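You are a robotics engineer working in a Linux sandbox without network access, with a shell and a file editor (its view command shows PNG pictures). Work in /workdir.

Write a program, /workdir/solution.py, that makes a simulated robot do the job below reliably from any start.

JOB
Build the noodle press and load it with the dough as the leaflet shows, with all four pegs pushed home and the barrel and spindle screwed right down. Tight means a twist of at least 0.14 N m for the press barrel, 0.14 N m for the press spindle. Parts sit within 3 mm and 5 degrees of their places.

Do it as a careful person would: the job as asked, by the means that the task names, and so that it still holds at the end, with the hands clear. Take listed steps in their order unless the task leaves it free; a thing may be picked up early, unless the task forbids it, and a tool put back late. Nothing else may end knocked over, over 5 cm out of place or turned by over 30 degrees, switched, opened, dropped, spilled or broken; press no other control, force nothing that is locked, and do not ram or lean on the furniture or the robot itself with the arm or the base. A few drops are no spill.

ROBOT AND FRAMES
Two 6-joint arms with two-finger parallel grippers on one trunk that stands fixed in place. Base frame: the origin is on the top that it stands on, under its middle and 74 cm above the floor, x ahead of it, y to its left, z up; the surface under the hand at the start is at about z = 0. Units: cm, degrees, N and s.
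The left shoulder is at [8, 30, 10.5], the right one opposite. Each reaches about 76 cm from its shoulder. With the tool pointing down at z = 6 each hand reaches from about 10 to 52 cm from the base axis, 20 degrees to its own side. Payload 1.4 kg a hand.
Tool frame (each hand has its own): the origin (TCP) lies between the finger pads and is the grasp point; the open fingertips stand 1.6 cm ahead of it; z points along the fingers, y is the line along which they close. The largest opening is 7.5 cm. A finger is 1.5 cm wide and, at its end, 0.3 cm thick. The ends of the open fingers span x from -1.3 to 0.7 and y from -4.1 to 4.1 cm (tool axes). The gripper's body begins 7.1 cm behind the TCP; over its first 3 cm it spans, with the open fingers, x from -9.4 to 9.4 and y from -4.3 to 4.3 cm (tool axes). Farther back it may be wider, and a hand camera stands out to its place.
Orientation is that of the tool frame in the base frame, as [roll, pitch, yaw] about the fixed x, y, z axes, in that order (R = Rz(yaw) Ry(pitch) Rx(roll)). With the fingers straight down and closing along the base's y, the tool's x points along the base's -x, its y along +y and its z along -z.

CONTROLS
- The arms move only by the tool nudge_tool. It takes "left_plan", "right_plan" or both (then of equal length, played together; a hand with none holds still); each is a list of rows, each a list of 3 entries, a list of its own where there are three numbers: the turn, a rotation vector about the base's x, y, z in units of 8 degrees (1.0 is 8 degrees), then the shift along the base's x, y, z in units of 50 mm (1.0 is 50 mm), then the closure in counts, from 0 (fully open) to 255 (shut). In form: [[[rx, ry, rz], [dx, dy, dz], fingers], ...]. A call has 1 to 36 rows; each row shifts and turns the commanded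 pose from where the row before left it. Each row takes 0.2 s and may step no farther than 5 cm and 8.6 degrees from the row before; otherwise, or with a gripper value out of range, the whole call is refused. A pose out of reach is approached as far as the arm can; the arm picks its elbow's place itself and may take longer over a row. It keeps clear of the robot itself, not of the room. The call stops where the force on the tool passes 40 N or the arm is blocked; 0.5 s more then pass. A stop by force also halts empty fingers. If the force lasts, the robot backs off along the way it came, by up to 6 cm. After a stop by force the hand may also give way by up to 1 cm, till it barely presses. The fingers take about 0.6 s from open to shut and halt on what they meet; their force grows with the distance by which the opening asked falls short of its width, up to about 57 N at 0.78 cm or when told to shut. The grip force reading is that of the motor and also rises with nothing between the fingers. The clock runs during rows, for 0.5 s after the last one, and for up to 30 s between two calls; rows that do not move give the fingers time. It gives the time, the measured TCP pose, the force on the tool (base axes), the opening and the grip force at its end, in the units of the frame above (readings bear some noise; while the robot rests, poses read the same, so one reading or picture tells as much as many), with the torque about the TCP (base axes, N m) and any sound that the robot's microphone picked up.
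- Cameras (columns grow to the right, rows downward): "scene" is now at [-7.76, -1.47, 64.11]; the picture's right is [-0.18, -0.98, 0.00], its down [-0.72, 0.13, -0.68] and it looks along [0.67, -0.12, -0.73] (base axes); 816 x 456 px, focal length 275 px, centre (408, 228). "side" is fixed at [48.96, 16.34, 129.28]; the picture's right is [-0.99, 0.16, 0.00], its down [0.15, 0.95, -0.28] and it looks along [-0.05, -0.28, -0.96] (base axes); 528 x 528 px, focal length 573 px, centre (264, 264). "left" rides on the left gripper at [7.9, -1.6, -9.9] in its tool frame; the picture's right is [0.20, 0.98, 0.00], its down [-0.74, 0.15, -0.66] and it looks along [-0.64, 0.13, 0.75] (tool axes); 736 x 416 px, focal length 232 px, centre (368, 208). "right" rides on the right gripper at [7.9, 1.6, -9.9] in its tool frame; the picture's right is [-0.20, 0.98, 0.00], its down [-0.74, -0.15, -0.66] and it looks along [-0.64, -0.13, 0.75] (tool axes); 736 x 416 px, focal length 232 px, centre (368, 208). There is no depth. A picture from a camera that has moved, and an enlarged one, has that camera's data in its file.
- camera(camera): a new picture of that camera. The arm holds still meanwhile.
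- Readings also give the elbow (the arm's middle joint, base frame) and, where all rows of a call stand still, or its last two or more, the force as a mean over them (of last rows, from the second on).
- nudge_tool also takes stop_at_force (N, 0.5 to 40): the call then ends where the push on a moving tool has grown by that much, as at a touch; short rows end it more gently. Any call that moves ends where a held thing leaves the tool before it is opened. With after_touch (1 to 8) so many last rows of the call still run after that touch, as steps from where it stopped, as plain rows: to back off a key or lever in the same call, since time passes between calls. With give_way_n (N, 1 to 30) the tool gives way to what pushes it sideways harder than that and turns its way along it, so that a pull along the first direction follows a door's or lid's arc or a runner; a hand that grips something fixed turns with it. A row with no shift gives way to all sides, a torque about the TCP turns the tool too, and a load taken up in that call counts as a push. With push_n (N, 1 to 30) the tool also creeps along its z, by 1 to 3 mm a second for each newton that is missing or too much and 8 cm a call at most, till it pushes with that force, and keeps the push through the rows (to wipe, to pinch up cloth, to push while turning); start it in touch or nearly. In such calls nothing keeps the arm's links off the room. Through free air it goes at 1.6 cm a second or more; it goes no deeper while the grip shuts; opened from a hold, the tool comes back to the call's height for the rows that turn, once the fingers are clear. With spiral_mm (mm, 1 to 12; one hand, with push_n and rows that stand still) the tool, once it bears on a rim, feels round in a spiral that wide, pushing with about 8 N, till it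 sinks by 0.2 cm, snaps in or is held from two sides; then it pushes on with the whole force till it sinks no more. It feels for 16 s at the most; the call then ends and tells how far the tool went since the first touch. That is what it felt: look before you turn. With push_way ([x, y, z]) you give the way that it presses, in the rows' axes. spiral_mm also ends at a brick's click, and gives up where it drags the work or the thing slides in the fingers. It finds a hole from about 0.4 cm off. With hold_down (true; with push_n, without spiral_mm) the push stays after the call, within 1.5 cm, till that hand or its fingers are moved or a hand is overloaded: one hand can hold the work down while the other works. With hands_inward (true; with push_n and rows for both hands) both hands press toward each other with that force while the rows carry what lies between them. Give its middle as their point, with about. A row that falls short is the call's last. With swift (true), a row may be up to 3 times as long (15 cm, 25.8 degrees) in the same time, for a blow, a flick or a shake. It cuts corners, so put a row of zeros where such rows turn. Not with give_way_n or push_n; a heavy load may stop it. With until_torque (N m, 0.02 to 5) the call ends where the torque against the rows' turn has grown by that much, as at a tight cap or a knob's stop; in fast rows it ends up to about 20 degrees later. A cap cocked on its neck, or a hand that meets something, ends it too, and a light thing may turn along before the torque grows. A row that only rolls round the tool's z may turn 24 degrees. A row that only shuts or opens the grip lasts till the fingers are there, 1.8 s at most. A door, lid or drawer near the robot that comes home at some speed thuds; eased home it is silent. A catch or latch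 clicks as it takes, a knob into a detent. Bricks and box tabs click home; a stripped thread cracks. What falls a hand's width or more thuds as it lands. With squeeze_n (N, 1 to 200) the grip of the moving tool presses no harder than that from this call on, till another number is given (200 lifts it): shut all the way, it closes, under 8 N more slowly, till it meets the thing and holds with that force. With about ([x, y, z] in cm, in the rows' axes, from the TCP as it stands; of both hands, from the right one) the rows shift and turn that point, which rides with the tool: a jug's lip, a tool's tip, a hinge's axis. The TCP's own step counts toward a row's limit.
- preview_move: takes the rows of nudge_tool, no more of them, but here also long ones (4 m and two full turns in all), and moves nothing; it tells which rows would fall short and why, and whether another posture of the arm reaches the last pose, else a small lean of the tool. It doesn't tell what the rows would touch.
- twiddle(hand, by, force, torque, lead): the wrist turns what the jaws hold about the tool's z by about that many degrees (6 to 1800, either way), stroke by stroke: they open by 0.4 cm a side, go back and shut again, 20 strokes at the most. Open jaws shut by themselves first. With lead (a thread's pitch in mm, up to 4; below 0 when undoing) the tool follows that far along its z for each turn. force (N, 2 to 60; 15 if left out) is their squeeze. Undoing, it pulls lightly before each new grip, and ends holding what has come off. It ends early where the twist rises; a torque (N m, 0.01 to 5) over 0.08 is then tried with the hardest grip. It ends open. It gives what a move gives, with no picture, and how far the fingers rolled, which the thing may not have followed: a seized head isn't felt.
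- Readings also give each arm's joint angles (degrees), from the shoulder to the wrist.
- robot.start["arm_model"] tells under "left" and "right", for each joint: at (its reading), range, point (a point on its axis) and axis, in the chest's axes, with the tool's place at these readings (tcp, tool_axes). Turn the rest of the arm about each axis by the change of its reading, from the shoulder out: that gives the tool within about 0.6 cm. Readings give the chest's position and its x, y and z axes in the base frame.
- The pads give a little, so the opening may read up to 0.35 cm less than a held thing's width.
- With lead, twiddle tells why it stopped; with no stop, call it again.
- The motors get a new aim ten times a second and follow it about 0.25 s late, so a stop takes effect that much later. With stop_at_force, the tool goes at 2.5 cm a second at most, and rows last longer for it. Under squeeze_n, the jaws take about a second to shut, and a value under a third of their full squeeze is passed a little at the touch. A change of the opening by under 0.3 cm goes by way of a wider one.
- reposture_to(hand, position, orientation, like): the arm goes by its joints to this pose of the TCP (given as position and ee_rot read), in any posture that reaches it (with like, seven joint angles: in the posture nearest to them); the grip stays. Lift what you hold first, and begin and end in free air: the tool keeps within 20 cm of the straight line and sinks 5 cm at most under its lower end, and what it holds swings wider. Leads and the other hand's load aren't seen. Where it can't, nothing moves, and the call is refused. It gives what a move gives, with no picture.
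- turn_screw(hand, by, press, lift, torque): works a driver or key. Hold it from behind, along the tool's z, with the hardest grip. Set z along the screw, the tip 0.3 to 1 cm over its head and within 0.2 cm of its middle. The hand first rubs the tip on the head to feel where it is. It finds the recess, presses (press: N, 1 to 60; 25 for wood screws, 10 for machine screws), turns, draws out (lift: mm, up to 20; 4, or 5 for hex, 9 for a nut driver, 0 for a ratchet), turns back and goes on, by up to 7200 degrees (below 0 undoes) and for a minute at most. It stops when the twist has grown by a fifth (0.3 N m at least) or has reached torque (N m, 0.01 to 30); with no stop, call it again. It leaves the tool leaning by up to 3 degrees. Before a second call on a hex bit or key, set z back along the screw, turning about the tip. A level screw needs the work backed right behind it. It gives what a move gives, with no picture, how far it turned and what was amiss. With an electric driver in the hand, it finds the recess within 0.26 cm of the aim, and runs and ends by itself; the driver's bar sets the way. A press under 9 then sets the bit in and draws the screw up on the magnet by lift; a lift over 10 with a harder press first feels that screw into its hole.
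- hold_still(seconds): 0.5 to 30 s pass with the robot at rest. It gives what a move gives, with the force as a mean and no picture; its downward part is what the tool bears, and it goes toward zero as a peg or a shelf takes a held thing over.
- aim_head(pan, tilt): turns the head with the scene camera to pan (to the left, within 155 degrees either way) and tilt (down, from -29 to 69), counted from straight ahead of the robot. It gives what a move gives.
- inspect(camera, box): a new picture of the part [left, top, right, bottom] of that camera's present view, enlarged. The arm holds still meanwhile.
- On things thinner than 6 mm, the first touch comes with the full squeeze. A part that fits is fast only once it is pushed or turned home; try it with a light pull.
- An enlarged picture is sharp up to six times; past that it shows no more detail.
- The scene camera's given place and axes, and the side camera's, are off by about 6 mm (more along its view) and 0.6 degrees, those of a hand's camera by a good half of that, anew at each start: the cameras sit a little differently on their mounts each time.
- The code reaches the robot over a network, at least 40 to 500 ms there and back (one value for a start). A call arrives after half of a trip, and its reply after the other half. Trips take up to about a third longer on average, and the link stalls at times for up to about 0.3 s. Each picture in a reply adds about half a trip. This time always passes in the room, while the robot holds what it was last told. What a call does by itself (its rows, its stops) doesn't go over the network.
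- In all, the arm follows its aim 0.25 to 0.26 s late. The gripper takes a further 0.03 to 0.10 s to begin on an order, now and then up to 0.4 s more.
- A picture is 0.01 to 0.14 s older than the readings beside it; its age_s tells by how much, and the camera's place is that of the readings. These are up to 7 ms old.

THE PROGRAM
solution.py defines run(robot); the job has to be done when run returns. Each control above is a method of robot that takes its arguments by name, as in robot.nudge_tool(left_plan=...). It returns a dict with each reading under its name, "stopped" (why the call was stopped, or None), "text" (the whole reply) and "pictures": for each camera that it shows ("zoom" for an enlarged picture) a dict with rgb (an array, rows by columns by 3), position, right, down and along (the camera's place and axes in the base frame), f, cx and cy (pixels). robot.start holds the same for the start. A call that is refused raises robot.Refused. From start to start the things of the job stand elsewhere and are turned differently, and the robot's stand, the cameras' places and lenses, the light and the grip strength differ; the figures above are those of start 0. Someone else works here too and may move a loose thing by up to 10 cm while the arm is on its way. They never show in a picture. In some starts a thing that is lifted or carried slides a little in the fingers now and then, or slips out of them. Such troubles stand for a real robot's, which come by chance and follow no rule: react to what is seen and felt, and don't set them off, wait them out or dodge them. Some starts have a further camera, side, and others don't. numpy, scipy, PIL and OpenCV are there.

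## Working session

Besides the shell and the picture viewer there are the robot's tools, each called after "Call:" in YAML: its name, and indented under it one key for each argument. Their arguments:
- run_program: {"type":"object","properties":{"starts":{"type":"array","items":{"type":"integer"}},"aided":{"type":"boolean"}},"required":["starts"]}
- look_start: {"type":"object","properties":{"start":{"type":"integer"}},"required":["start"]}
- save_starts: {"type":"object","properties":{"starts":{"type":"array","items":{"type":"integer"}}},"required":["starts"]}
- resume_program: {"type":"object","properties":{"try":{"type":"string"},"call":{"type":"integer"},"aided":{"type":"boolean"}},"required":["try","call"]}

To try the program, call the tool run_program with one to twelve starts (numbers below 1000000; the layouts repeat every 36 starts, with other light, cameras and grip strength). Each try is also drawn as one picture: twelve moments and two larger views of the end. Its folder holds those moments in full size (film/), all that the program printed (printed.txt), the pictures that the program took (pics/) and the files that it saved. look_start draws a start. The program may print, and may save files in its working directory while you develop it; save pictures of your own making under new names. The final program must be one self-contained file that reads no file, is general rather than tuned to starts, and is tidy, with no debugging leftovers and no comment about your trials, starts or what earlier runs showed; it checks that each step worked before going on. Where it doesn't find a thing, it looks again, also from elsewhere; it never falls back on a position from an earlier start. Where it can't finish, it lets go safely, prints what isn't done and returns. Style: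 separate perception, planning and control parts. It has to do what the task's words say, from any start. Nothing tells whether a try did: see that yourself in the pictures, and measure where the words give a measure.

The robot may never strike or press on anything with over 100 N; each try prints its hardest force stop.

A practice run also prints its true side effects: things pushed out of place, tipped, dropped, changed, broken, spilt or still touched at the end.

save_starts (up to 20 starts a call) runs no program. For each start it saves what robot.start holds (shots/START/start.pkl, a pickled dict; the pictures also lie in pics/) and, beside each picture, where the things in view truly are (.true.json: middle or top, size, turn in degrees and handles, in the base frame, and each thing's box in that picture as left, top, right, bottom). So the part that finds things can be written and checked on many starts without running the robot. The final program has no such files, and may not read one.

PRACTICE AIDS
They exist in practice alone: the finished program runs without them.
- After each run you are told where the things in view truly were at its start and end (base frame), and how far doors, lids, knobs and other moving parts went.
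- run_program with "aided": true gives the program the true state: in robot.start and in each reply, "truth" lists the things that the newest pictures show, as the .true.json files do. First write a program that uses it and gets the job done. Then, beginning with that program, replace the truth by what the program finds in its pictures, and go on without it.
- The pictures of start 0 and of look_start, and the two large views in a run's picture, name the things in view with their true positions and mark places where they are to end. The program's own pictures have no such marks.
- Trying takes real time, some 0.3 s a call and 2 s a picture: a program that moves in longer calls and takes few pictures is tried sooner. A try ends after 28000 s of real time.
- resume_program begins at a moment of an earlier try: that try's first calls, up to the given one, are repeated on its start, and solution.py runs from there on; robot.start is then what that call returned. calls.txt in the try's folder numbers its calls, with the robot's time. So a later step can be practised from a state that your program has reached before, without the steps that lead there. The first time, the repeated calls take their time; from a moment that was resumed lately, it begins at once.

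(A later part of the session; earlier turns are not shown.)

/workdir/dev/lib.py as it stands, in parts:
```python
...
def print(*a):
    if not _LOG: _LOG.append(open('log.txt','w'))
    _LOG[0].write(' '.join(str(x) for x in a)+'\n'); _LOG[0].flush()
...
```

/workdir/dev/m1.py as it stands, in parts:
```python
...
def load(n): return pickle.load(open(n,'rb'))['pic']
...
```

```bash
cd /workdir && cat src/30_fit.py dev/pv.py dev/maps.py dev/mk.sh dev/e4.py dev/lib.py
```

```text
# ======================================================================
# Perception: fitting the models to the edges in pictures
# ======================================================================

class Estimate:
    """A pose with the covariance of its error; without one it counts as known."""

    def __init__(self, T, cov=None):
        self.T = T.copy()
        self.cov = cov


class View:
    """A picture with the place of the camera that took it."""
    COLOUR_AXES = np.array([[0.3, 0.5, 0.2], [1.3, -1.3, 0.0], [0.5, 0.5, -1.0]], np.float32)

    def __init__(self, picture, camera, covers=()):
        self.rgb = picture['rgb']
        self.f = float(picture['f'])
        self.centre = np.array([picture['cx'], picture['cy']], float) - 0.5
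        self.size = np.array(self.rgb.shape[1::-1])
        self.camera = camera
        self.covers = list(covers)     # (shape, pose, margin) of what may stand in the way
        self._smooth = {}

    @property
    def eye(self):
        return self.camera.T[:3, 3]

    def local(self, points):
        return (np.asarray(points, float) - self.eye) @ self.camera.T[:3, :3]

    def project(self, points):
        p = self.local(points)
        return self.centre + self.f * p[..., :2] / np.maximum(p[..., 2:], 1e-3)

    def rays(self, pixels):
        p = (np.asarray(pixels, float) - self.centre) / self.f
        return np.concatenate([p, np.ones(p.shape[:-1] + (1,))], -1) @ self.camera.T[:3, :3].T

    def on_plane(self, pixels, z):
        rays = self.rays(pixels)
        return self.eye + rays * ((z - self.eye[2]) / np.minimum(rays[..., 2:], -1e-3))

    def inside(self, pixels, border=3):
        return np.all((pixels >= border) & (pixels <= self.size - 1 - border), -1)

    def pixels_per_cm(self, point):
        return self.f / max(self.local(point)[2], 3.0)

    def smooth(self, blur):
        """Brightness and two colour differences, blurred by about so many pixels."""
        blur = 0.7 * 1.6 ** max(0, round(np.log(max(blur, 0.7) / 0.7) / np.log(1.6)))
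        if blur not in self._smooth:
            image = self.rgb.astype(np.float32) @ self.COLOUR_AXES.T
            self._smooth[blur] = cv2.GaussianBlur(image, (0, 0), blur)
        return self._smooth[blur]

    def covered(self, points, skip=None):
        hidden = np.zeros(len(points), bool)
        for shape, T, margin in self.covers:
            if T is not skip:
                back = inverse(T)
                hidden |= shape.hides(apply(back, self.eye), apply(back, points), margin)
        return hidden


def sample(image, pixels):
    """The image's values at pixels given as an array of shape (rows, columns, 2)."""
    return cv2.remap(image, pixels.astype(np.float32), None, cv2.INTER_LINEAR, borderMode=cv2.BORDER_REPLICATE)


class Sight:
    """One shape as one view shows it."""
    CONTRAST = 9.0      # a step of so many grey levels counts as half an edge

    def __init__(self, view, shape, pose, others=()):
        self.view, self.shape, self.pose = view, shape, pose
        self.others = others           # (shape, estimate) of fitted things that may hide this one

    def trace(self):
        """Works out which edge points are in sight, and their normals in the picture."""
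        view, T = self.view, self.pose.T
        eye = apply(inverse(T), view.eye)
        points, tangents, weights = self.shape.edges(eye)
        world = apply(T, points)
        pixels = view.project(world)
        along = view.project(world + 0.1 * tangents @ T[:3, :3].T) - pixels
        stretch = np.linalg.norm(along, axis=1) * view.local(world)[:, 2] / (0.1 * view.f)
        keep = np.flatnonzero(view.inside(pixels) & (view.local(world)[:, 2] > 2) & (stretch > 0.15))
        keep = keep[~self.shape.hides(eye, points[keep])]
        keep = keep[~view.covered(world[keep])]
        for shape, other in self.others:
            back = inverse(other.T)
            keep = keep[~shape.hides(apply(back, view.eye), apply(back, world[keep]))]
        self.kept, self.points, self.pixels = keep, points[keep], pixels[keep]
        self.along = unit(along[keep])
        self.normals = self.along[:, ::-1] * [-1, 1]
        side = 0.06 * unit(np.cross(tangents[keep], self.points - eye))
        behind = [self.shape.hides(eye, eye + 3 * (self.points + s * side - eye), 0.0) for s in (1, -1)]
        self.outline = behind[0] != behind[1]
        self.weights = np.where(self.outline, 1.0, 0.6 * weights[keep]) * np.minimum(stretch[keep] + 0.2, 1)
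        return len(keep)

    def search(self, reach):
        """Finds the three strongest edges within reach (pixels) across each point."""
        step = max(reach / 8, 0.6)
        count = int(np.ceil(reach / step)) + 3
        offsets = np.arange(-count, count + 1) * step
        image = self.view.smooth(step * 0.8)
        line = self.pixels[:, None] + offsets[None, :, None] * self.normals[:, None]
        values = sum(sample(image, line + k * max(step, 1.5) * self.along[:, None]) for k in (-1, 0, 1)) / 3
        rise = np.linalg.norm(values[:, 4:] + values[:, 3:-1] - values[:, 1:-3] - values[:, :-4], axis=2) / 2
        left, mid, right = rise[:, :-2], rise[:, 1:-1], rise[:, 2:]
        peaks = np.where((mid >= left) & (mid > right), mid, 0)
        fine = 0.5 * (left - right) / np.minimum(left - 2 * mid + right, -1e-3)
        best = np.argsort(-peaks, axis=1)[:, :3]
        found = np.take_along_axis(peaks, best, 1)
        self.offsets = np.take_along_axis(offsets[3:-3] + np.clip(fine, -0.5, 0.5) * step, best, 1)
        self.strengths = (found / (found + self.CONTRAST)) ** 2

    def equations(self, sigma):
        """Residuals, their weights, and their gradients with respect to the world points."""
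        view = self.view
        world = apply(self.pose.T, self.points)
        local = view.local(world)
        residuals = np.sum((view.project(world) - self.pixels) * self.normals, 1)[:, None] - self.offsets
        likely = self.strengths * np.exp(-0.5 * (residuals / sigma) ** 2)
        share = likely / (likely.sum(1, keepdims=True) + 0.08)
        self.support = share.sum(1)
        residual = (share * residuals).sum(1) / np.maximum(self.support, 1e-9)
        slope = np.c_[self.normals, -np.sum(self.normals * local[:, :2], 1) / local[:, 2]] * view.f / local[:, 2:]
        return world, residual, self.weights * self.support, slope @ view.camera.T[:3, :3].T

    def quality(self):
        """The share of the outline and of the marked edges that the picture bears out."""
        if self.weights.sum() < 6:
            return 0.0
        return float(self.weights @ self.support / self.weights.sum())

    def scale(self):
        return self.view.pixels_per_cm(apply(self.pose.T, self.shape.vertices().mean(0)))


def fit(sights, reaches=(0.4, 0.2, 0.1), priors=None):
    """Moves the unknown poses of things and cameras till the models lie on the pictures' edges.

    Each estimate ends with its new covariance. priors maps an estimate to the pose that it
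    is expected at, if that is not where it begins."""
    unknown = []
    for sight in sights:
        for estimate in (sight.pose, sight.view.camera):
            if estimate.cov is not None and estimate not in unknown:
                unknown.append(estimate)
    slot = {estimate: slice(6 * k, 6 * k + 6) for k, estimate in enumerate(unknown)}
    expected = {estimate: (priors or {}).get(estimate, estimate.T).copy() for estimate in unknown}
    stiffness = {estimate: np.linalg.inv(estimate.cov) for estimate in unknown}
    size = 6 * len(unknown)
    H = None
    for stage, reach in enumerate(reaches):
        seen = [sight for sight in sights if sight.trace()]
        pixels = [max(reach * sight.scale(), 2.4 + 1.2 * (len(reaches) - 1 - stage)) for sight in seen]
        for sight, span in zip(seen, pixels):
            sight.search(span)
        for share in (0.6, 0.45, 0.35, 0.3):
            H, g = np.zeros((size, size)), np.zeros(size)
            for estimate in unknown:
                H[slot[estimate], slot[estimate]] = stiffness[estimate]
                g[slot[estimate]] = stiffness[estimate] @ step_between(expected[estimate], estimate.T)
            for sight, span in zip(seen, pixels):
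                world, residual, weight, slope = sight.equations(share * span)
                J = np.zeros((len(world), size))
                for estimate, sign in ((sight.pose, 1), (sight.view.camera, -1)):
                    if estimate in slot:
                        J[:, slot[estimate]] = sign * np.c_[np.cross(world - estimate.T[:3, 3], slope), slope]
                weight = weight / (0.9 ** 2 + (0.04 * sight.scale()) ** 2)
                H += J.T @ (J * weight[:, None])
                g += J.T @ (weight * residual)
            if size:
                step = -np.linalg.solve(H, g)
                for estimate in unknown:
                    estimate.T = moved(estimate.T, step[slot[estimate]])
    if size:
        cov = np.linalg.inv(H)
        for estimate in unknown:
            estimate.cov = cov[slot[estimate], slot[estimate]]
    return [sight.quality() for sight in sights]


class EdgeMap:
    """Coarse maps of edge strength by direction, for searching a wider area."""
    DIRECTIONS = 8

    def __init__(self, view, shrink):
        self.shrink = shrink = max(shrink, 1.0)
        image = cv2.resize(view.smooth(0.7 * shrink), None, fx=1 / shrink, fy=1 / shrink)
        gx, gy = (cv2.Sobel(image, cv2.CV_32F, *d) / 3 for d in ((1, 0), (0, 1)))
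        xx, xy, yy = (gx * gx).sum(2), (gx * gy).sum(2), (gy * gy).sum(2)
        total = np.sqrt(xx + yy)
        maps = []
        for angle in np.arange(self.DIRECTIONS) * np.pi / self.DIRECTIONS:
            c, s = float(np.cos(angle)), float(np.sin(angle))
            aligned = (c * c * xx + 2 * c * s * xy + s * s * yy) / (xx + yy + 1e-3)
            strength = total / (total + 20) * aligned ** 3
            maps.append(cv2.GaussianBlur(strength, (0, 0), 0.8) - cv2.GaussianBlur(strength, (0, 0), 4) * 0.6)
        self.maps = np.array(maps)

    def best_shift(self, sights, reach):
        """The shift in pixels, within reach, that lays the traced sights best on edges, and its score."""
        n = int(np.ceil(reach / self.shrink)) + 1
        padded = np.pad(self.maps, ((0, 0), (n + 1, n + 1), (n + 1, n + 1)))
        total, weight = np.zeros((2 * n + 1, 2 * n + 1), np.float32), 0.0
        for sight in sights:
            cells = np.round((sight.pixels + 0.5) / self.shrink + 0.5).astype(int)
            ways = np.round(np.arctan2(*sight.normals.T[::-1]) / np.pi * self.DIRECTIONS).astype(int)
            for (u, v), way, w in zip(cells, ways % self.DIRECTIONS, sight.weights):
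                total += w * padded[way, v:v + 2 * n + 1, u:u + 2 * n + 1]
            weight += sight.weights.sum()
        total -= 0.02 * weight * np.add.outer(*[np.linspace(-1, 1, 2 * n + 1) ** 2] * 2)
        v, u = np.unravel_index(total.argmax(), total.shape)
        return np.array([u - n, v - n]) * self.shrink, total[v, u] / (weight + 5)
import pickle,glob,sys,time
def L(*names):
    return ''.join(open(f).read() for n in names for f in sorted(glob.glob('/workdir/src/%s*.py'%n)))
def camT(c):
    T=np.eye(4); R=np.c_[c['right'],c['down'],c['along']]; U,_,V=np.linalg.svd(R); T[:3,:3]=U@V; T[:3,3]=c['position']; return T
def draw(view,sights,name=None,scale=1):
    im=cv2.resize(view.rgb,None,fx=scale,fy=scale,interpolation=cv2.INTER_CUBIC).copy()
    for s in sights:
        if s.view is not view or not len(s.points): continue
        u=(view.project(apply(s.pose.T,s.points))+.5)*scale-.5
        sup=s.support if len(getattr(s,'support',[]))==len(u) else np.ones(len(u))
        for p,w in zip(u,sup): cv2.circle(im,(int(p[0]*16),int(p[1]*16)),12,(0,255,0) if w>.5 else (255,0,255),-1,cv2.LINE_AA,4)
    if name: cv2.imwrite(name,im[...,::-1])
    return im
def sheet(ims,cols,name):
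    w=max(i.shape[1] for i in ims);h=max(i.shape[0] for i in ims)
    o=np.zeros((((len(ims)-1)//cols+1)*h,cols*w,3),np.uint8)
    for k,i in enumerate(ims): o[(k//cols)*h:(k//cols)*h+i.shape[0],(k%cols)*w:(k%cols)*w+i.shape[1]]=i
    cv2.imwrite(name,o[...,::-1])
def true_pose(t):
    return shift(t['centre'][0],t['centre'][1],t['foot_top_z'][0])@rot_z(t['yaw'])
exec(open('/workdir/dev/pv.py').read()); exec(L('10','20'))
import json
def truth(k):
    out=[]
    for f in sorted(glob.glob('/workdir/shots/%d/pics/*.true.json'%k)):
        j=json.load(open(f)); j=j['things'] if isinstance(j,dict) else j
        for t in j:
            if not any(t['name']==u['name'] and t['centre']==u['centre'] for u in out): out.append(t)
    return out
if __name__=='__main__':
  ims=[]
  for k in range(26):
    im=np.full((170,320,3),255,np.uint8); P=lambda p:(int((80-p[1])*2*16),int((75-p[0])*2*16))
    for x in range(0,71,10): cv2.line(im,P((x,80)),P((x,-80)),(225,225,225),1,8,4)
    for y in range(-70,71,10): cv2.line(im,P((-10,y)),P((75,y)),(225,225,225) if y else (160,160,160),1,8,4)
    for s in (-1,1): cv2.circle(im,P((6,30*s)),5*32,(0,0,0),1,cv2.LINE_AA,4)
    tr=truth(k)
    for t in tr:
        n=t['name'].split()[-1]; c={'tray':(150,150,0),'base':(200,0,0),'bed':(255,0,255),'beam':(0,160,0),'post':(255,128,0),'peg':(0,0,0),'bowl':(0,0,255)}.get(n,(0,170,220))
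        cv2.polylines(im,[np.array([P(p) for p in apply(true_pose(t),rectangle(t['size'][0]/2,t['size'][1]/2,0))])],True,c,1,cv2.LINE_AA,4)
    cv2.putText(im,'%d (%d)'%(k,len(tr)),(3,165),0,.5,(0,0,0)); ims.append(im)
  sheet(ims,5,'/workdir/pics/a.png'); print(set(t['name'] for k in range(26) for t in truth(k)))
#!/bin/sh
cd /workdir; cat dev/kin.py | sed '/^if __name__/,$d' > solution.py; cat dev/lib.py "$@" >> solution.py
import cv2,os
def run(robot):
    g=Rig(robot); truth=robot.start['truth']
    print('can read',os.path.exists('/workdir/dev/kin.py'),os.getcwd(),os.cpu_count())
    rows={}
    for h in SG:
        p,R=g.cmd[h]; q=ik(h,p,R)
        g.joint(h,[q[0],-18,85,80,90,0]); g.joint(h,[q[0],-20,78,72,90,0]); g.joint(h,[-30,-20,78,72,90,0])
    r=g.call('aim_head',pan=0,tilt=55); print(list(r['pictures']))
    wide=g.shot('scene'); W,H=816,456
    P=np.array([[x,y,0] for x in (0,66) for y in (-68,68)]+[[55,60,27],[55,0,27]],float); u=proj(wide,P)
    lo=np.maximum(u.min(0),0); hi=np.minimum(u.max(0),[W,H]); w,h=306,171; tiles=[]
    for x in np.linspace(lo[0],hi[0]-w,int(np.ceil((hi[0]-lo[0])/w))):
        for y in np.linspace(lo[1],hi[1]-h,int(np.ceil((hi[1]-lo[1])/h))):
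            r=g.call('inspect',camera='scene',box=[int(x),int(y),int(x)+w,int(y)+h]); tiles.append(r['pictures']['zoom'])
    fing={h:(g.shot(h),{k:v for k,v in g.last.items() if k!='pictures'}) for h in SG}
    pickle.dump(dict(wide=wide,tiles=tiles,truth=truth,read={k:v for k,v in g.last.items() if k!='pictures'},fing=fing),open('pano.pkl','wb'))
    if [t for t in truth if t['name']=='press base'][0]['centre'][0]<47: return
    h='right'; out=[]
    def rec(tag): out.append((tag,ik(h,*g.cmd[h]),ik(h,*g.pose(h)),g.last[h+'_wrist_force'],g.last[h+'_wrist_torque'],g.last['time']))
    g.joint(h,[60,-20,85,72,90,0]); g.go(h,[20,-3,14],tool(40,40)); rec('go')
    for k in range(3): g.call('hold_still',seconds=.5); rec('hold')
    q=ik(h,*g.cmd[h])
    for d in [.25]*8+[-.25]*14+[.25]*6+[3,-3,3,-3]:
        q=q+d; g.joint(h,q); rec(d)
    pickle.dump(out,open('fric.pkl','wb'))
import time, pickle
from PIL import Image
_LOG=[]
def print(*a):
    if not _LOG: _LOG.append(open('log.txt','w'))
    _LOG[0].write(' '.join(str(x) for x in a)+'\n'); _LOG[0].flush()
np.set_printoptions(precision=2,suppress=True,linewidth=200)
def tool(az,tilt,roll=0,side=0):
    "tool leaning outward by tilt toward azimuth az"
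    return rz(az)@ry(180-tilt)@rx(side)@rz(roll)
def rv(R): return Rot.from_matrix(R).as_rotvec()/D
def mat(v): return Rot.from_rotvec(np.array(v)*D).as_matrix()
def proj(c,P):
    P=np.atleast_2d(P)-c['position']
    z=P@c['along']
    return np.c_[c['cx']+c['f']*(P@c['right'])/z,c['cy']+c['f']*(P@c['down'])/z]
class Rig:
    def __init__(s,robot):
        s.r=robot; s.last=robot.start; s.cams=dict(robot.start['pictures']); s.n=0
        s.cmd={h:s.pose(h) for h in SG}; s.grip={h:0 for h in SG}; s.log=[]
    def pose(s,h): return np.array(s.last[h+'_position']),rpy(s.last[h+'_ee_rot'])
    def q(s,h): return np.delete(s.last[h+'_joint angles'],2)
    def call(s,name,**k):
        t=time.time(); r=getattr(s.r,name)(**k); s.n+=1
        if 'left_position' in r: s.last=r
        for c,v in r['pictures'].items(): s.cams[c]=v
        s.dt=time.time()-t
        return r
    def path(s,h,poses,grip=None,**k):
        if grip is not None: s.grip[h]=grip
        rows=[]; p0,R0=s.cmd[h]
        for p,R in poses:
            rows.append([(rv(R@R0.T)/8).tolist(),((p-p0)/5).tolist(),s.grip[h]]); p0,R0=p,R
        for i in range(0,len(rows),36):
            r=s.call('nudge_tool',**{h+'_plan':rows[i:i+36]},**k)
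            if r['stopped']: break
        s.cmd[h]=(p0,R0)
        if r['stopped']: print('STOP',r['stopped']); s.cmd[h]=s.pose(h)
        return r
    def line(s,h,p,R=None,step=3,**k):
        p0,R0=s.cmd[h]; R=R0 if R is None else R; p=np.array(p,float)
        v=rv(R@R0.T); n=int(max(np.linalg.norm(p-p0)/step,np.linalg.norm(v)/7))+1
        return s.path(h,[(p0+(p-p0)*t,mat(v*t)@R0) for t in np.arange(1,n+1)/n],**k)
    def joint(s,h,q,**k):
        q0=ik(h,*s.cmd[h]); q=np.array(q,float); n=1
        while True:
            P=[fk(h,q0+(q-q0)*t) for t in np.arange(n+1)/n]
            if all(np.linalg.norm(a[0]-b[0])<4 and np.linalg.norm(rv(a[1]@b[1].T))<8 for a,b in zip(P,P[1:])): break
            n+=1
        return s.path(h,P[1:],**k)
    def go(s,h,p,R,**k):
        q=ik(h,np.array(p,float),R); assert margin(q)>0,(q,p)
        return s.joint(h,q,**k)
    def say(s,h,tag=''):
        p,R=s.pose(h); pc,Rc=s.cmd[h]; qc=ik(h,pc,Rc)
        print(tag,'#%d t%.0f'%(s.n,s.last['time']),h,'p',p,'dp',p-pc,'dr',rv(R@Rc.T),'dq',None if qc is None else s.q(h)-qc,'F',s.last[h+'_wrist_force'],'open',s.last[h+'_opening'],'real %.1f'%s.dt)
    def zoom(s,cam,P,half,name=None):
        c=s.cams[cam]; u=proj(c,P)[0]; H,W=c['rgb'].shape[:2]
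        hw=c['f']*half/np.dot(np.array(P)-c['position'],c['along']); hh=hw; hw=hh*W/H
        b=[max(0,u[0]-hw),max(0,u[1]-hh),min(W,u[0]+hw),min(H,u[1]+hh)]
        r=s.call('inspect',camera=cam,box=[int(round(x)) for x in b])
        if name: s.keep(name,r['pictures']['zoom'],cam)
        return r['pictures']['zoom']
    def keep(s,name,pic,cam=None):
        Image.fromarray(pic['rgb']).save(name+'.png')
        d={k:v for k,v in s.last.items() if k!='pictures'}
        pickle.dump(dict(pic=pic,read=d,cam=cam),open(name+'.pkl','wb'))
    def shot(s,cam,name=None):
        r=s.call('camera',camera=cam)
        if name: s.keep(name,r['pictures'][cam],cam)
        return r['pictures'][cam]
CAM={'left':(np.array([7.9,-1.6,-9.9]),np.array([[0.20,0.98,0.0],[-0.74,0.15,-0.66],[-0.64,0.13,0.75]]).T),
     'right':(np.array([7.9,1.6,-9.9]),np.array([[-0.20,0.98,0.0],[-0.74,-0.15,-0.66],[-0.64,-0.13,0.75]]).T)}
HANDPTS=np.array([[0,4,1.6],[0,-4,1.6],[-9,5,-7],[-9,-5,-7],[0,6,-7],[0,-6,-7],[9,0,-11],[4,0,-11],[-4.4,0,-12],[-12,0,-17],[0,0,-4]])
def safe(h,q,truth,zmin=9):
    if margin(q)<3: return False
    p,R,J=fk(h,q,True)
    P=np.r_[p+HANDPTS@R.T,[J[1]+(J[2]-J[1])*t for t in (0,.3,.6,1)],[J[3]]]
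    if P[:,2].min()<zmin: return False
    if P[:,0].max()>55: return False
    if (np.hypot(P[:,0]+8,P[:,1])<10).any(): return False
    if (np.hypot(P[:,0]-6,P[:,1]+30*SG[h])<16).any(): return False
    if ((np.hypot(P[:11,0]-6,P[:11,1]-30*SG[h])<12)&(P[:11,2]<28)).any(): return False
    for t in truth:
        if t['name']=='press post':
            c=t['centre']
            if ((np.hypot(P[:,0]-c[0],P[:,1]-c[1])<7)&(P[:,2]<32)).any(): return False
    return True
def safepath(h,a,b,truth,zmin=8):
    return all(safe(h,a+(b-a)*t,truth,zmin) for t in np.linspace(0,1,25))
def campose(h,p,R): return p+R@CAM[h][0],R@CAM[h][1]
```

View /workdir/start0/pics/000_scene.png

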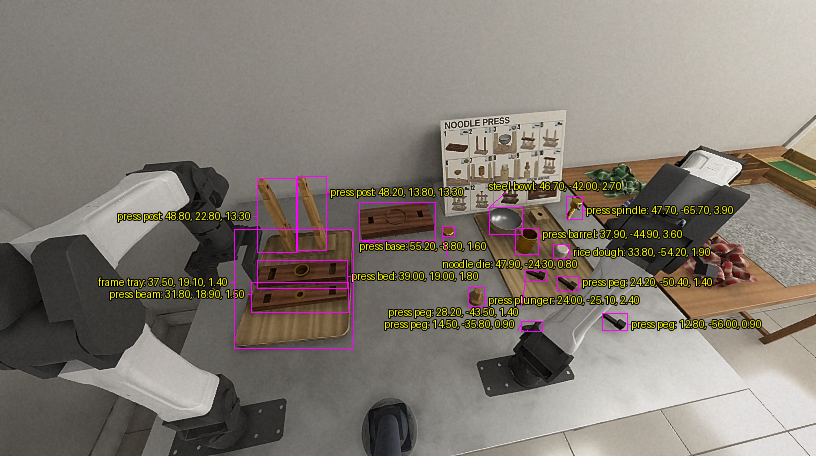

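View /workdir/start0/pics/000_side.png

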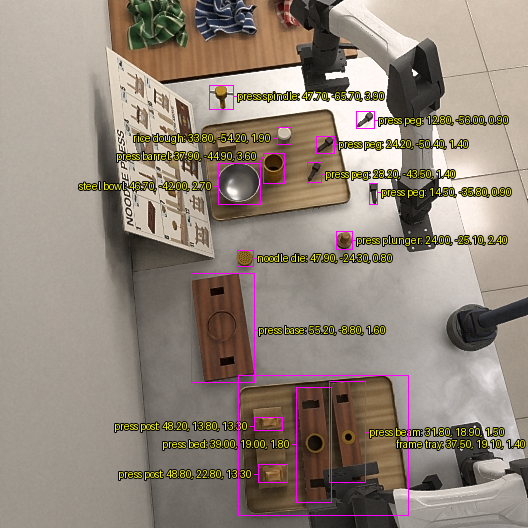

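```bash
cd /workdir && ls runs runs/* | head -150; ls pics; python dev/maps.py
```

```text
runs:
001_start0
004_start0
007_start12
007_start14
007_start18
007_start5
008_start14
009_start0
009_start1
009_start11
009_start13
009_start17
009_start19
009_start2
009_start21
009_start3
009_start4
009_start7
009_start9

runs/001_start0:
calls.txt
film
film.png
leaf_0.png
leaf_1.png
leaf_2.png
leaf_3.png
leaf_4.png
leaf_5.png
leaf_a.png
pics
printed.txt
solution.py

runs/004_start0:
calls.txt
film
film.png
grip0.pkl
grip0.png
grip1.pkl
grip1.png
grip2.pkl
grip2.png
grip3.pkl
grip3.png
grips0.pkl
grips0.png
grips1.pkl
grips1.png
grips2.pkl
grips2.png
grips3.pkl
grips3.png
pics
printed.txt
sc_base.pkl
sc_base.png
sc_bedbeam.pkl
sc_bedbeam.png
sc_plunger.pkl
sc_plunger.png
sc_postbot.pkl
sc_postbot.png
sc_postmid.pkl
sc_postmid.png
sc_posts.pkl
sc_posts.png
sc_posttop.pkl
sc_posttop.png
sc_small.pkl
sc_small.png
sc_spindle.pkl
sc_spindle.png
sd_base.pkl
sd_base.png
sd_bedbeam.pkl
sd_bedbeam.png
sd_posts.pkl
sd_posts.png
sd_small.pkl
sd_small.png
solution.py
tip0.pkl
tip0.png
tip1.pkl
tip1.png
tip2.pkl
tip2.png
tip3.pkl
tip3.png

runs/007_start12:
calls.txt
film
film.png
left_00.pkl
left_00.png
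left_01.pkl
left_01.png
left_02.pkl
left_02.png
left_03.pkl
left_03.png
left_04.pkl
left_04.png
left_05.pkl
left_05.png
left_06.pkl
left_06.png
left_07.pkl
left_07.png
left_08.pkl
left_08.png
left_09.pkl
left_09.png
left_10.pkl
left_10.png
left_11.pkl
left_11.png
left_12.pkl
left_12.png
left_13.pkl
left_13.png
left_14.pkl
left_14.png
left_15.pkl
left_15.png
left_16.pkl
left_16.png
left_17.pkl
left_17.png
left_18.pkl
left_18.png
left_19.pkl
left_19.png
left_fing0.pkl
left_fing0.png
left_fing128.pkl
left_fing128.png
left_fing255.pkl
left_fing255.png
left_fingw0.pkl
left_fingw0.png
left_fingw255.pkl
left_fingw255.png
log.txt
pics
a.png
all0.png
all1.png
b.png
leaf.png
{'press barrel', 'noodle die', 'press post', 'press bed', 'press beam', 'press base', 'steel bowl', 'rice dough', 'press plunger', 'press spindle', 'frame tray', 'fittings tray', 'press peg'}
```

View /workdir/pics/leaf.png

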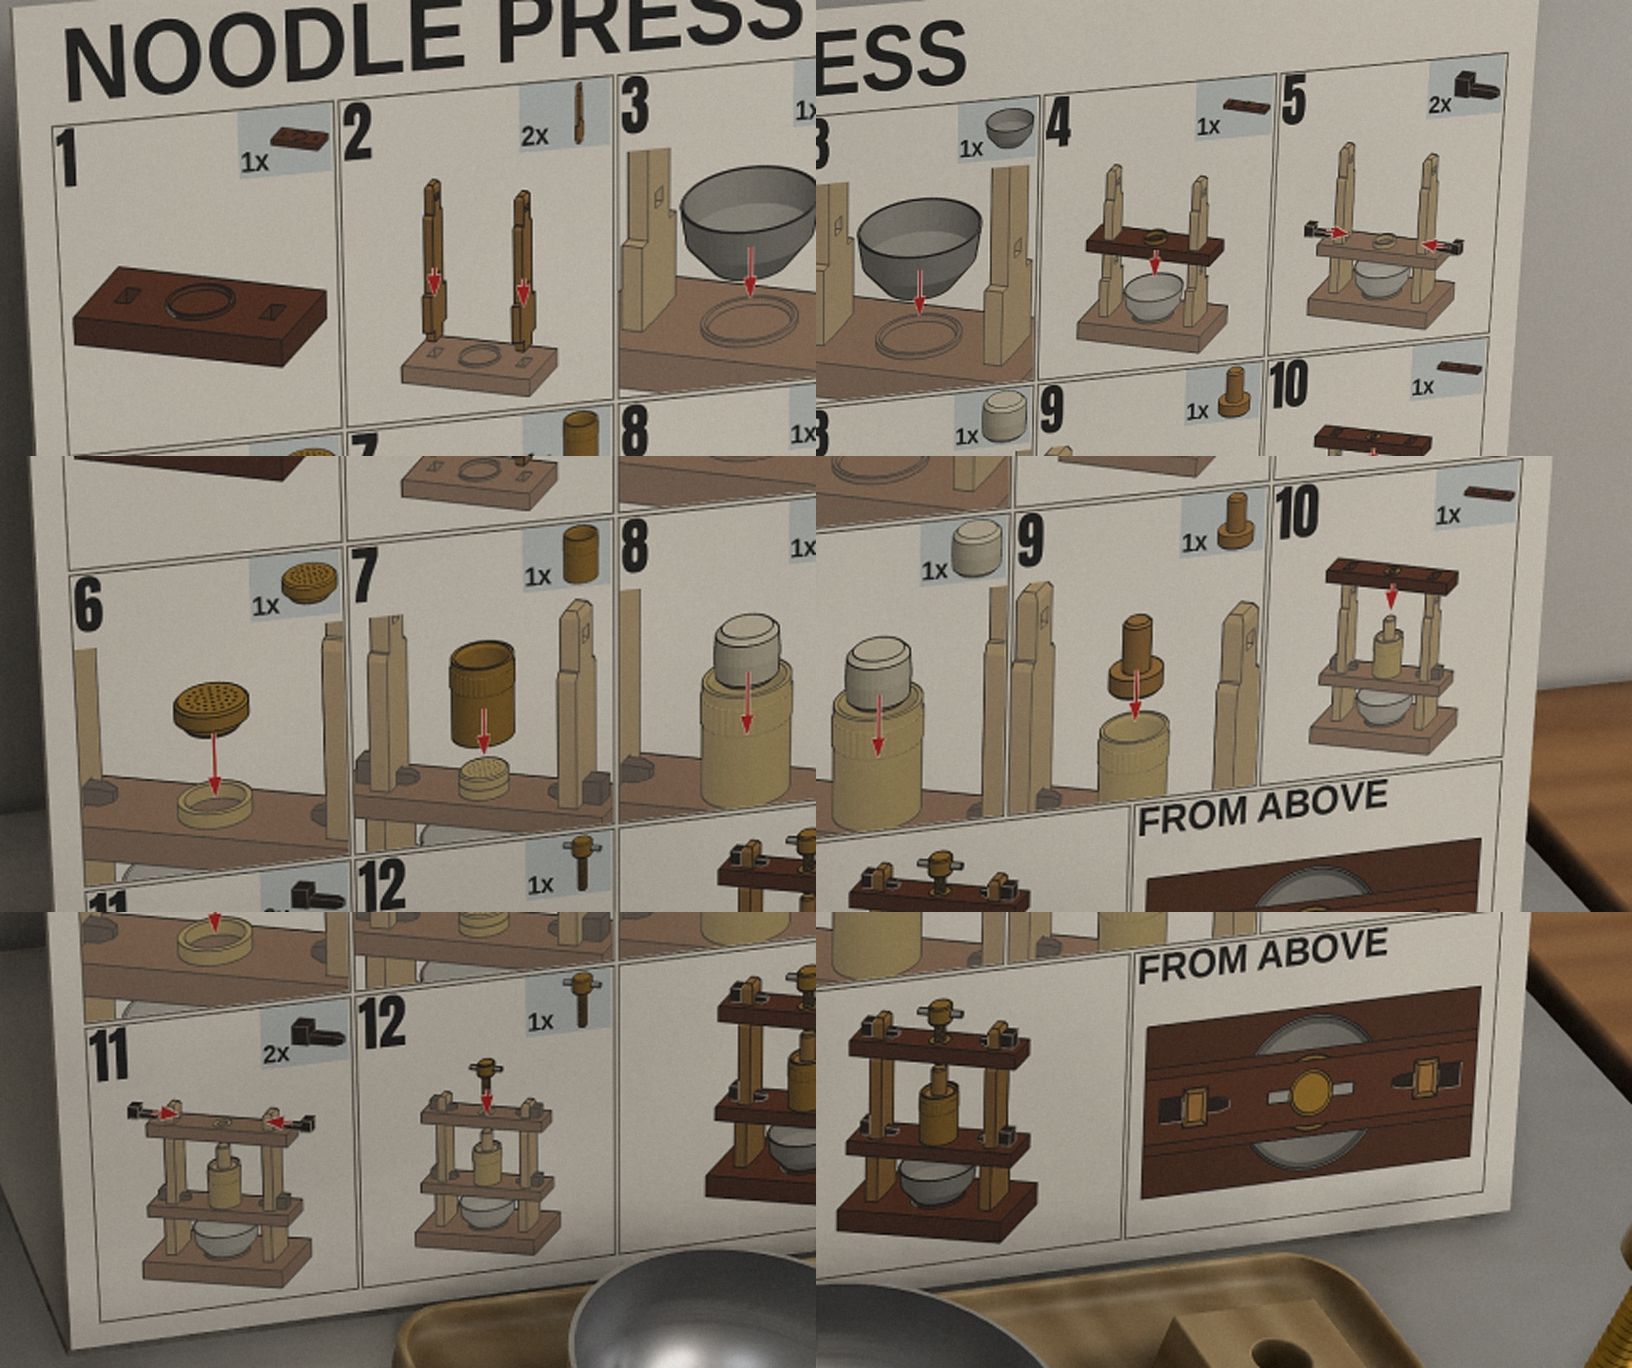

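View /workdir/pics/a.png

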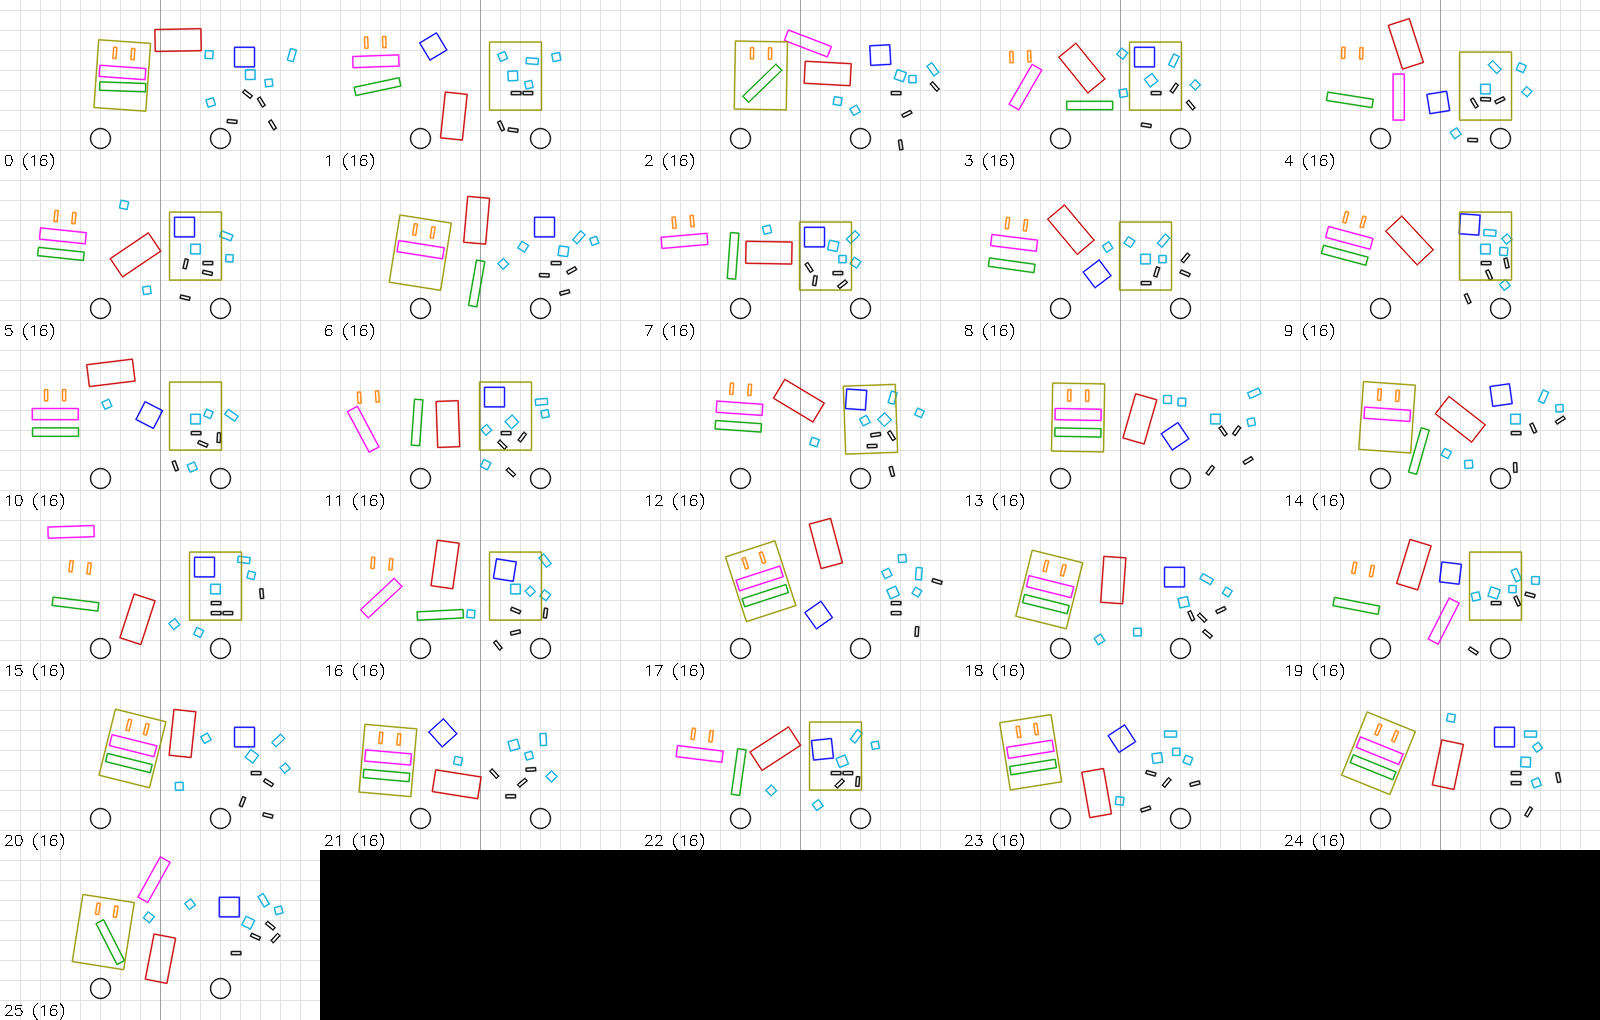

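```bash
cd /workdir && ls runs/009*/fric.pkl; python - <<'E'
import pickle,glob,numpy as np
np.set_printoptions(precision=2,suppress=True,linewidth=200)
f=sorted(glob.glob('runs/009*/fric.pkl'))
for g in f[:2]:
    print(g)
    for tag,qc,qr,F,M,t in pickle.load(open(g,'rb'))[::2]: print(tag,qc-qr,F,'%.1f'%t)
E
head -c 2500 runs/007_start12/log.txt; cat dev/f8.py
```

```text
runs/009_start0/fric.pkl
runs/009_start17/fric.pkl
runs/009_start19/fric.pkl
runs/009_start4/fric.pkl
runs/009_start0/fric.pkl
go [ 0.27  0.16  0.51 -0.68  0.23  0.13] [1.4, 0.2, 0.7] 17.9
hold [ 0.24  0.18 -0.01 -0.26  0.31  0.15] [0.8, 0.2, 0.3] 20.3
0.25 [0.28 0.23 0.06 0.08 0.42 0.38] [0.5, 0.0, 0.8] 22.3
0.25 [ 0.39  0.28 -0.04  0.4   0.24  0.27] [-0.3, 0.4, 0.0] 24.0
0.25 [ 0.17  0.33 -0.1   0.54  0.28  0.41] [0.5, 0.6, 0.1] 25.9
0.25 [ 0.26  0.29 -0.1   0.38  0.4   0.4 ] [0.6, -0.3, 0.3] 27.6
-0.25 [-0.02 -0.06 -0.22  0.07 -0.17 -0.14] [-0.2, 0.1, -0.3] 29.3
-0.25 [-0.08 -0.33 -0.22 -0.2  -0.14 -0.4 ] [-0.2, 0.1, -0.9] 31.2
-0.25 [-0.21 -0.21 -0.48 -0.19 -0.28 -0.27] [-0.6, 0.4, -0.9] 33.0
-0.25 [-0.06 -0.13 -0.27 -0.09  0.06 -0.07] [0.0, 0.9, 0.8] 35.0
-0.25 [-0.11 -0.36 -0.02 -0.31 -0.13 -0.43] [-1.5, 0.2, -1.6] 36.7
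-0.25 [-0.07 -0.23 -0.18 -0.17 -0.07 -0.16] [-0.2, 1.1, 0.6] 38.5
-0.25 [ 0.05 -0.2  -0.09 -0.14  0.1  -0.11] [-0.4, 1.9, 1.0] 40.5
0.25 [ 0.03 -0.01 -0.07  0.24  0.14 -0.08] [-0.2, -0.4, 0.7] 42.2
0.25 [ 0.13  0.23 -0.05  0.63  0.25  0.29] [-0.4, -0.1, -0.1] 44.0
0.25 [0.28 0.31 0.16 0.3  0.32 0.33] [-1.1, -1.0, 0.3] 45.8
3 [0.18 0.24 0.03 0.54 0.34 0.34] [-0.5, -0.9, 0.6] 47.9
3 [ 0.07  0.33  0.21  0.17  0.24 -0.03] [1.0, 0.8, 1.3] 50.1
runs/009_start17/fric.pkl
go [ 0.72  0.56  0.85 -1.07  0.48  0.42] [0.0, 1.2, 1.0] 17.8
hold [ 0.57  0.59  0.75 -1.05  0.64  0.45] [1.1, 1.1, 0.7] 20.0
0.25 [ 0.32  0.65  0.32 -0.45  0.25  0.07] [0.3, -1.1, 0.5] 22.1
0.25 [ 0.13  0.57  0.15 -0.03  0.1   0.4 ] [-0.4, 0.5, 0.4] 23.8
0.25 [ 0.42  0.4  -0.09 -0.01  0.49  0.56] [-1.3, -1.3, -2.0] 25.5
0.25 [ 0.44  0.19  0.34 -0.11  0.34  0.34] [-0.1, -0.5, -0.3] 27.2
-0.25 [ 0.13  0.18 -0.2  -0.07  0.01  0.18] [-0.6, 2.0, 0.8] 28.9
-0.25 [-0.09  0.15 -0.57 -0.29 -0.12 -0.08] [0.0, 0.0, -0.7] 30.5
-0.25 [-0.42 -0.12 -0.37 -0.5  -0.48 -0.47] [-0.3, -2.1, -0.1] 32.2
-0.25 [-0.06 -0.01 -0.26 -0.42 -0.14 -0.21] [-0.1, 1.2, -0.1] 33.9
-0.25 [ 0.05  0.16 -0.65 -0.09 -0.14  0.11] [-0.9, -0.8, -1.0] 35.6
-0.25 [-0.37 -0.04 -0.47 -0.33 -0.43 -0.4 ] [-0.5, -0.8, -0.6] 37.5
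-0.25 [ 0.08 -0.15 -0.36 -0.34 -0.05 -0.01] [-0.7, 0.7, -0.2] 39.2
0.25 [-0.08  0.09  0.02  0.07 -0.09 -0.08] [0.2, 1.1, 1.1] 40.8
0.25 [0.12 0.27 0.19 0.18 0.13 0.16] [0.4, -0.2, 1.0] 42.6
0.25 [ 0.07  0.37 -0.04  0.28  0.23 -0.11] [0.8, 1.1, 1.6] 44.3
3 [ 0.22  0.56 -0.22  0.59  0.4   0.25] [0.7, -0.5, 0.7] 46.2
3 [ 0.47  0.8  -0.61  0.84  0.52  0.49] [0.7, -1.1, -0.8] 48.4
 #13 t15 left p [33.83 13.47 18.07] dp [0.06 0.08 0.3 ] dr [ 0.25 -0.08  0.44] dq [ 0.03 -0.09 -0.76  0.7   0.52  0.32] F [-0.4, 1.0, -0.4] open 7.51 real 1.9
 #15 t18 left p [19.27  3.88 20.18] dp [-0.15  0.14  0.04] dr [-0.02  0.14 -0.25] dq [ 0.19 -0.41  0.28  0.09 -0.16 -0.11] F [-1.1, 0.0, -0.1] open 7.51 real 1.2
 #17 t21 left p [17.66  7.57 17.21] dp [-0.06  0.01  0.17] dr [0.06 0.1  0.34] dq [ 0.31  0.33 -0.69  0.75  0.4   0.61] F [-0.5, -0.3, 0.9] open 7.51 real 1.7
 #19 t25 left p [24.06  6.06 15.82] dp [-0.05  0.07 -0.05] dr [ 0.49 -0.33 -0.08] dq [ 0.2  -0.24 -0.02  0.39  0.35 -0.41] F [-1.5, 0.5, -0.8] open 7.51 real 1.1
 #21 t28 left p [25.58  1.02 24.23] dp [-0.01  0.13 -0.03] dr [-0.37  0.26  0.54] dq [-0.23 -0.38  0.49 -0.14 -0.3   0.47] F [-1.0, 2.6, -2.4] open 7.51 real 1.5
 #23 t31 left p [37.33 11.84 14.31] dp [-0.12 -0.26  0.01] dr [0.03 0.21 0.12] dq [ 0.54  0.34 -0.46  0.52  0.5   0.57] F [0.6, -2.2, 0.5] open 7.51 real 1.1
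 #25 t34 left p [37.9   2.79 13.43] dp [-0.1   0.12  0.04] dr [-0.07  0.24 -0.11] dq [-0.02 -0.59  0.82 -0.35 -0.28 -0.24] F [-1.8, 2.6, -1.2] open 7.51 real 1.7
 #27 t38 left p [23.75 17.72 19.29] dp [ 0.05  0.1  -0.04] dr [ 0.63 -0.2  -0.32] dq [ 0.22  0.32 -0.37  0.2   0.61 -0.25] F [0.1, -0.5, 0.7] open 7.51 real 1.1
 #29 t40 left p [38.77  3.19 24.25] dp [-0.26  0.44 -0.01] dr [0.4  0.3  0.19] dq [-0.35 -0.82  1.07  0.54  0.21 -0.43] F [1.4, 0.3, 0.2] open 7.51 real 1.7
 #31 t45 left p [40.31 10.33 18.66] dp [ 0.02  0.05 -0.12] dr [-0.16  0.4   0.  ] dq [-0.18  0.05 -0.03  0.11 -0.23  0.28] F [1.4, -0.3, 0.9] open 7.51 real 1.1
 #33 t48 left p [37.83  1.35 15.83] dp [-0.12  0.24  0.09] dr [-0.29  0.07  0.03] dq [-0.02 -1.04  1.5  -0.73 -0.16 -0.06] F [0.2, 3.4, -0.7] open 7.51 real 1.5
 #35 t53 left p [18.66 12.88 12.39] dp [ 0.04 -0.03 -0.07] dr [ 0.32 -0.01 -0.44] dq [ 0.23  0.55 -0.3   0.05  0.28 -0.41] F [-0.2, 0.4, 1.7] open 7.51 real 1.1
 #37 t58 left p [21.42  4.56 13.69] dp [-0.12  0.31 -0.31] dr [0.16 0.39 0.47] dq [-0.2  -0.42  0.78 -0.01 -0.13  0.35] F [-0.4, 0.8, -1.0] open 7.51 real 1.1
 #39 t61 left p [47.65 -3.17 13.74] dp [-0.13  0.03 -0.18] dr [ 0.11  0.37 -0.  ] dq [ 0.06 -0.01  0.15  0.21 -0.14  0.1 ] F [-1.6, 1.7, 0.0] open 7.51 real 1.5
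 #41 t64 left p [31.49  2.72 18.62] dp [ 0.18 -0.17 -0.17] dr [0.97 0.33 0.09] dq [-0.16  0.79 -0.71  0.97 -0.1   0.  ] F [-0.5, 0.0, -0.9] open 7.51 real 1.0
 #43 t68 left p [28.4  -6.04 23.09] dp [-0.2   0.06 -0.05] dr [ 0.17 -0.44 -0.46] dq [ 0.33 -0.5src=open('/workdir/dev/f3.py').read(); exec(src[:src.index('for key,rows')]); exec(L('20','30')); exec(open('/workdir/dev/pfit.py').read())
def readT(r,h): e=r[h+'_ee_rot']; return shift(r[h+'_position'])@rot_z(e[2])@rot_y(e[1])@rot_x(e[0])
def fkT(h,q): p,R=kin.fk(h,q); T=np.eye(4); T[:3,:3]=R; T[:3,3]=p; return T
for mode in ('c0','read','fk'):
  tot=[]
  for key,rows in OUT.items():
    st,h=key; data=[]
    M0=inverse(readT(rows[0]['read'],h))@rows[0]['c0']
    for r in rows:
        q=r['q']; c0={'c0':r['c0'],'read':readT(r['read'],h)@M0,'fk':fkT(h,q)@M0}[mode]; e=step_between(c0,r['T'])
        if r['ql']<.62: continue
        A,P,p,R=axes(h,q); c=c0[:3,3]
        J=np.r_[A.T,np.cross(A,c-P).T]*RAD
        Jm=np.zeros((6,6)); Jm[:3,:3]=R*RAD; Jm[3:,3:]=R
        Jb=np.eye(6); Jb[:3,:3]*=RAD; Jb[3:,:3]=np.cross(np.eye(3),c-P[0]).T*RAD
        W=np.linalg.cholesky(np.linalg.inv(r['cov']*2+spread(.08,.04))).T
        data.append((W@np.c_[J,Jm,(J*grav(h,q))[:,1:],Jb],W@e))
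    sig=np.array([.6,.5,.5,2,1.5,2.5]+[.35]*3+[.3,.3,.5]+[.02,.05,.1,.3,.3]+[.3,.35,.05,.5,.2,.3]); mu=np.zeros(23); mu[12:17]=[.045,.045,.35,.5,.1]; mu[18]=-.9
    for it in range(4):
        X=np.concatenate([d[0] for d in data]); y=np.concatenate([d[1] for d in data]); C=np.linalg.inv(X.T@X+np.diag(1/sig**2)); x=mu+C@X.T@(y-X@mu)
        r=[np.linalg.norm(d[1]-d[0]@x) for d in data]
        if max(r)>5: data.pop(int(np.argmax(r)))
    tot.append(np.sqrt(np.mean(np.square(r))/6))
    if mode=='read': print(key,x[:6],x[12:])
  print(mode,np.array(tot))
rows=OUT[12,'right']
for r in rows[:8]:
    T=readT(r['read'],'right'); print(r['q'],(inverse(T)@r['c0'])[:3,3],r['c0'][:3,3]-apply(T,[7.9,1.6,-9.9]),T[:3,3]-fkT('right',r['q'])[:3,3])
```

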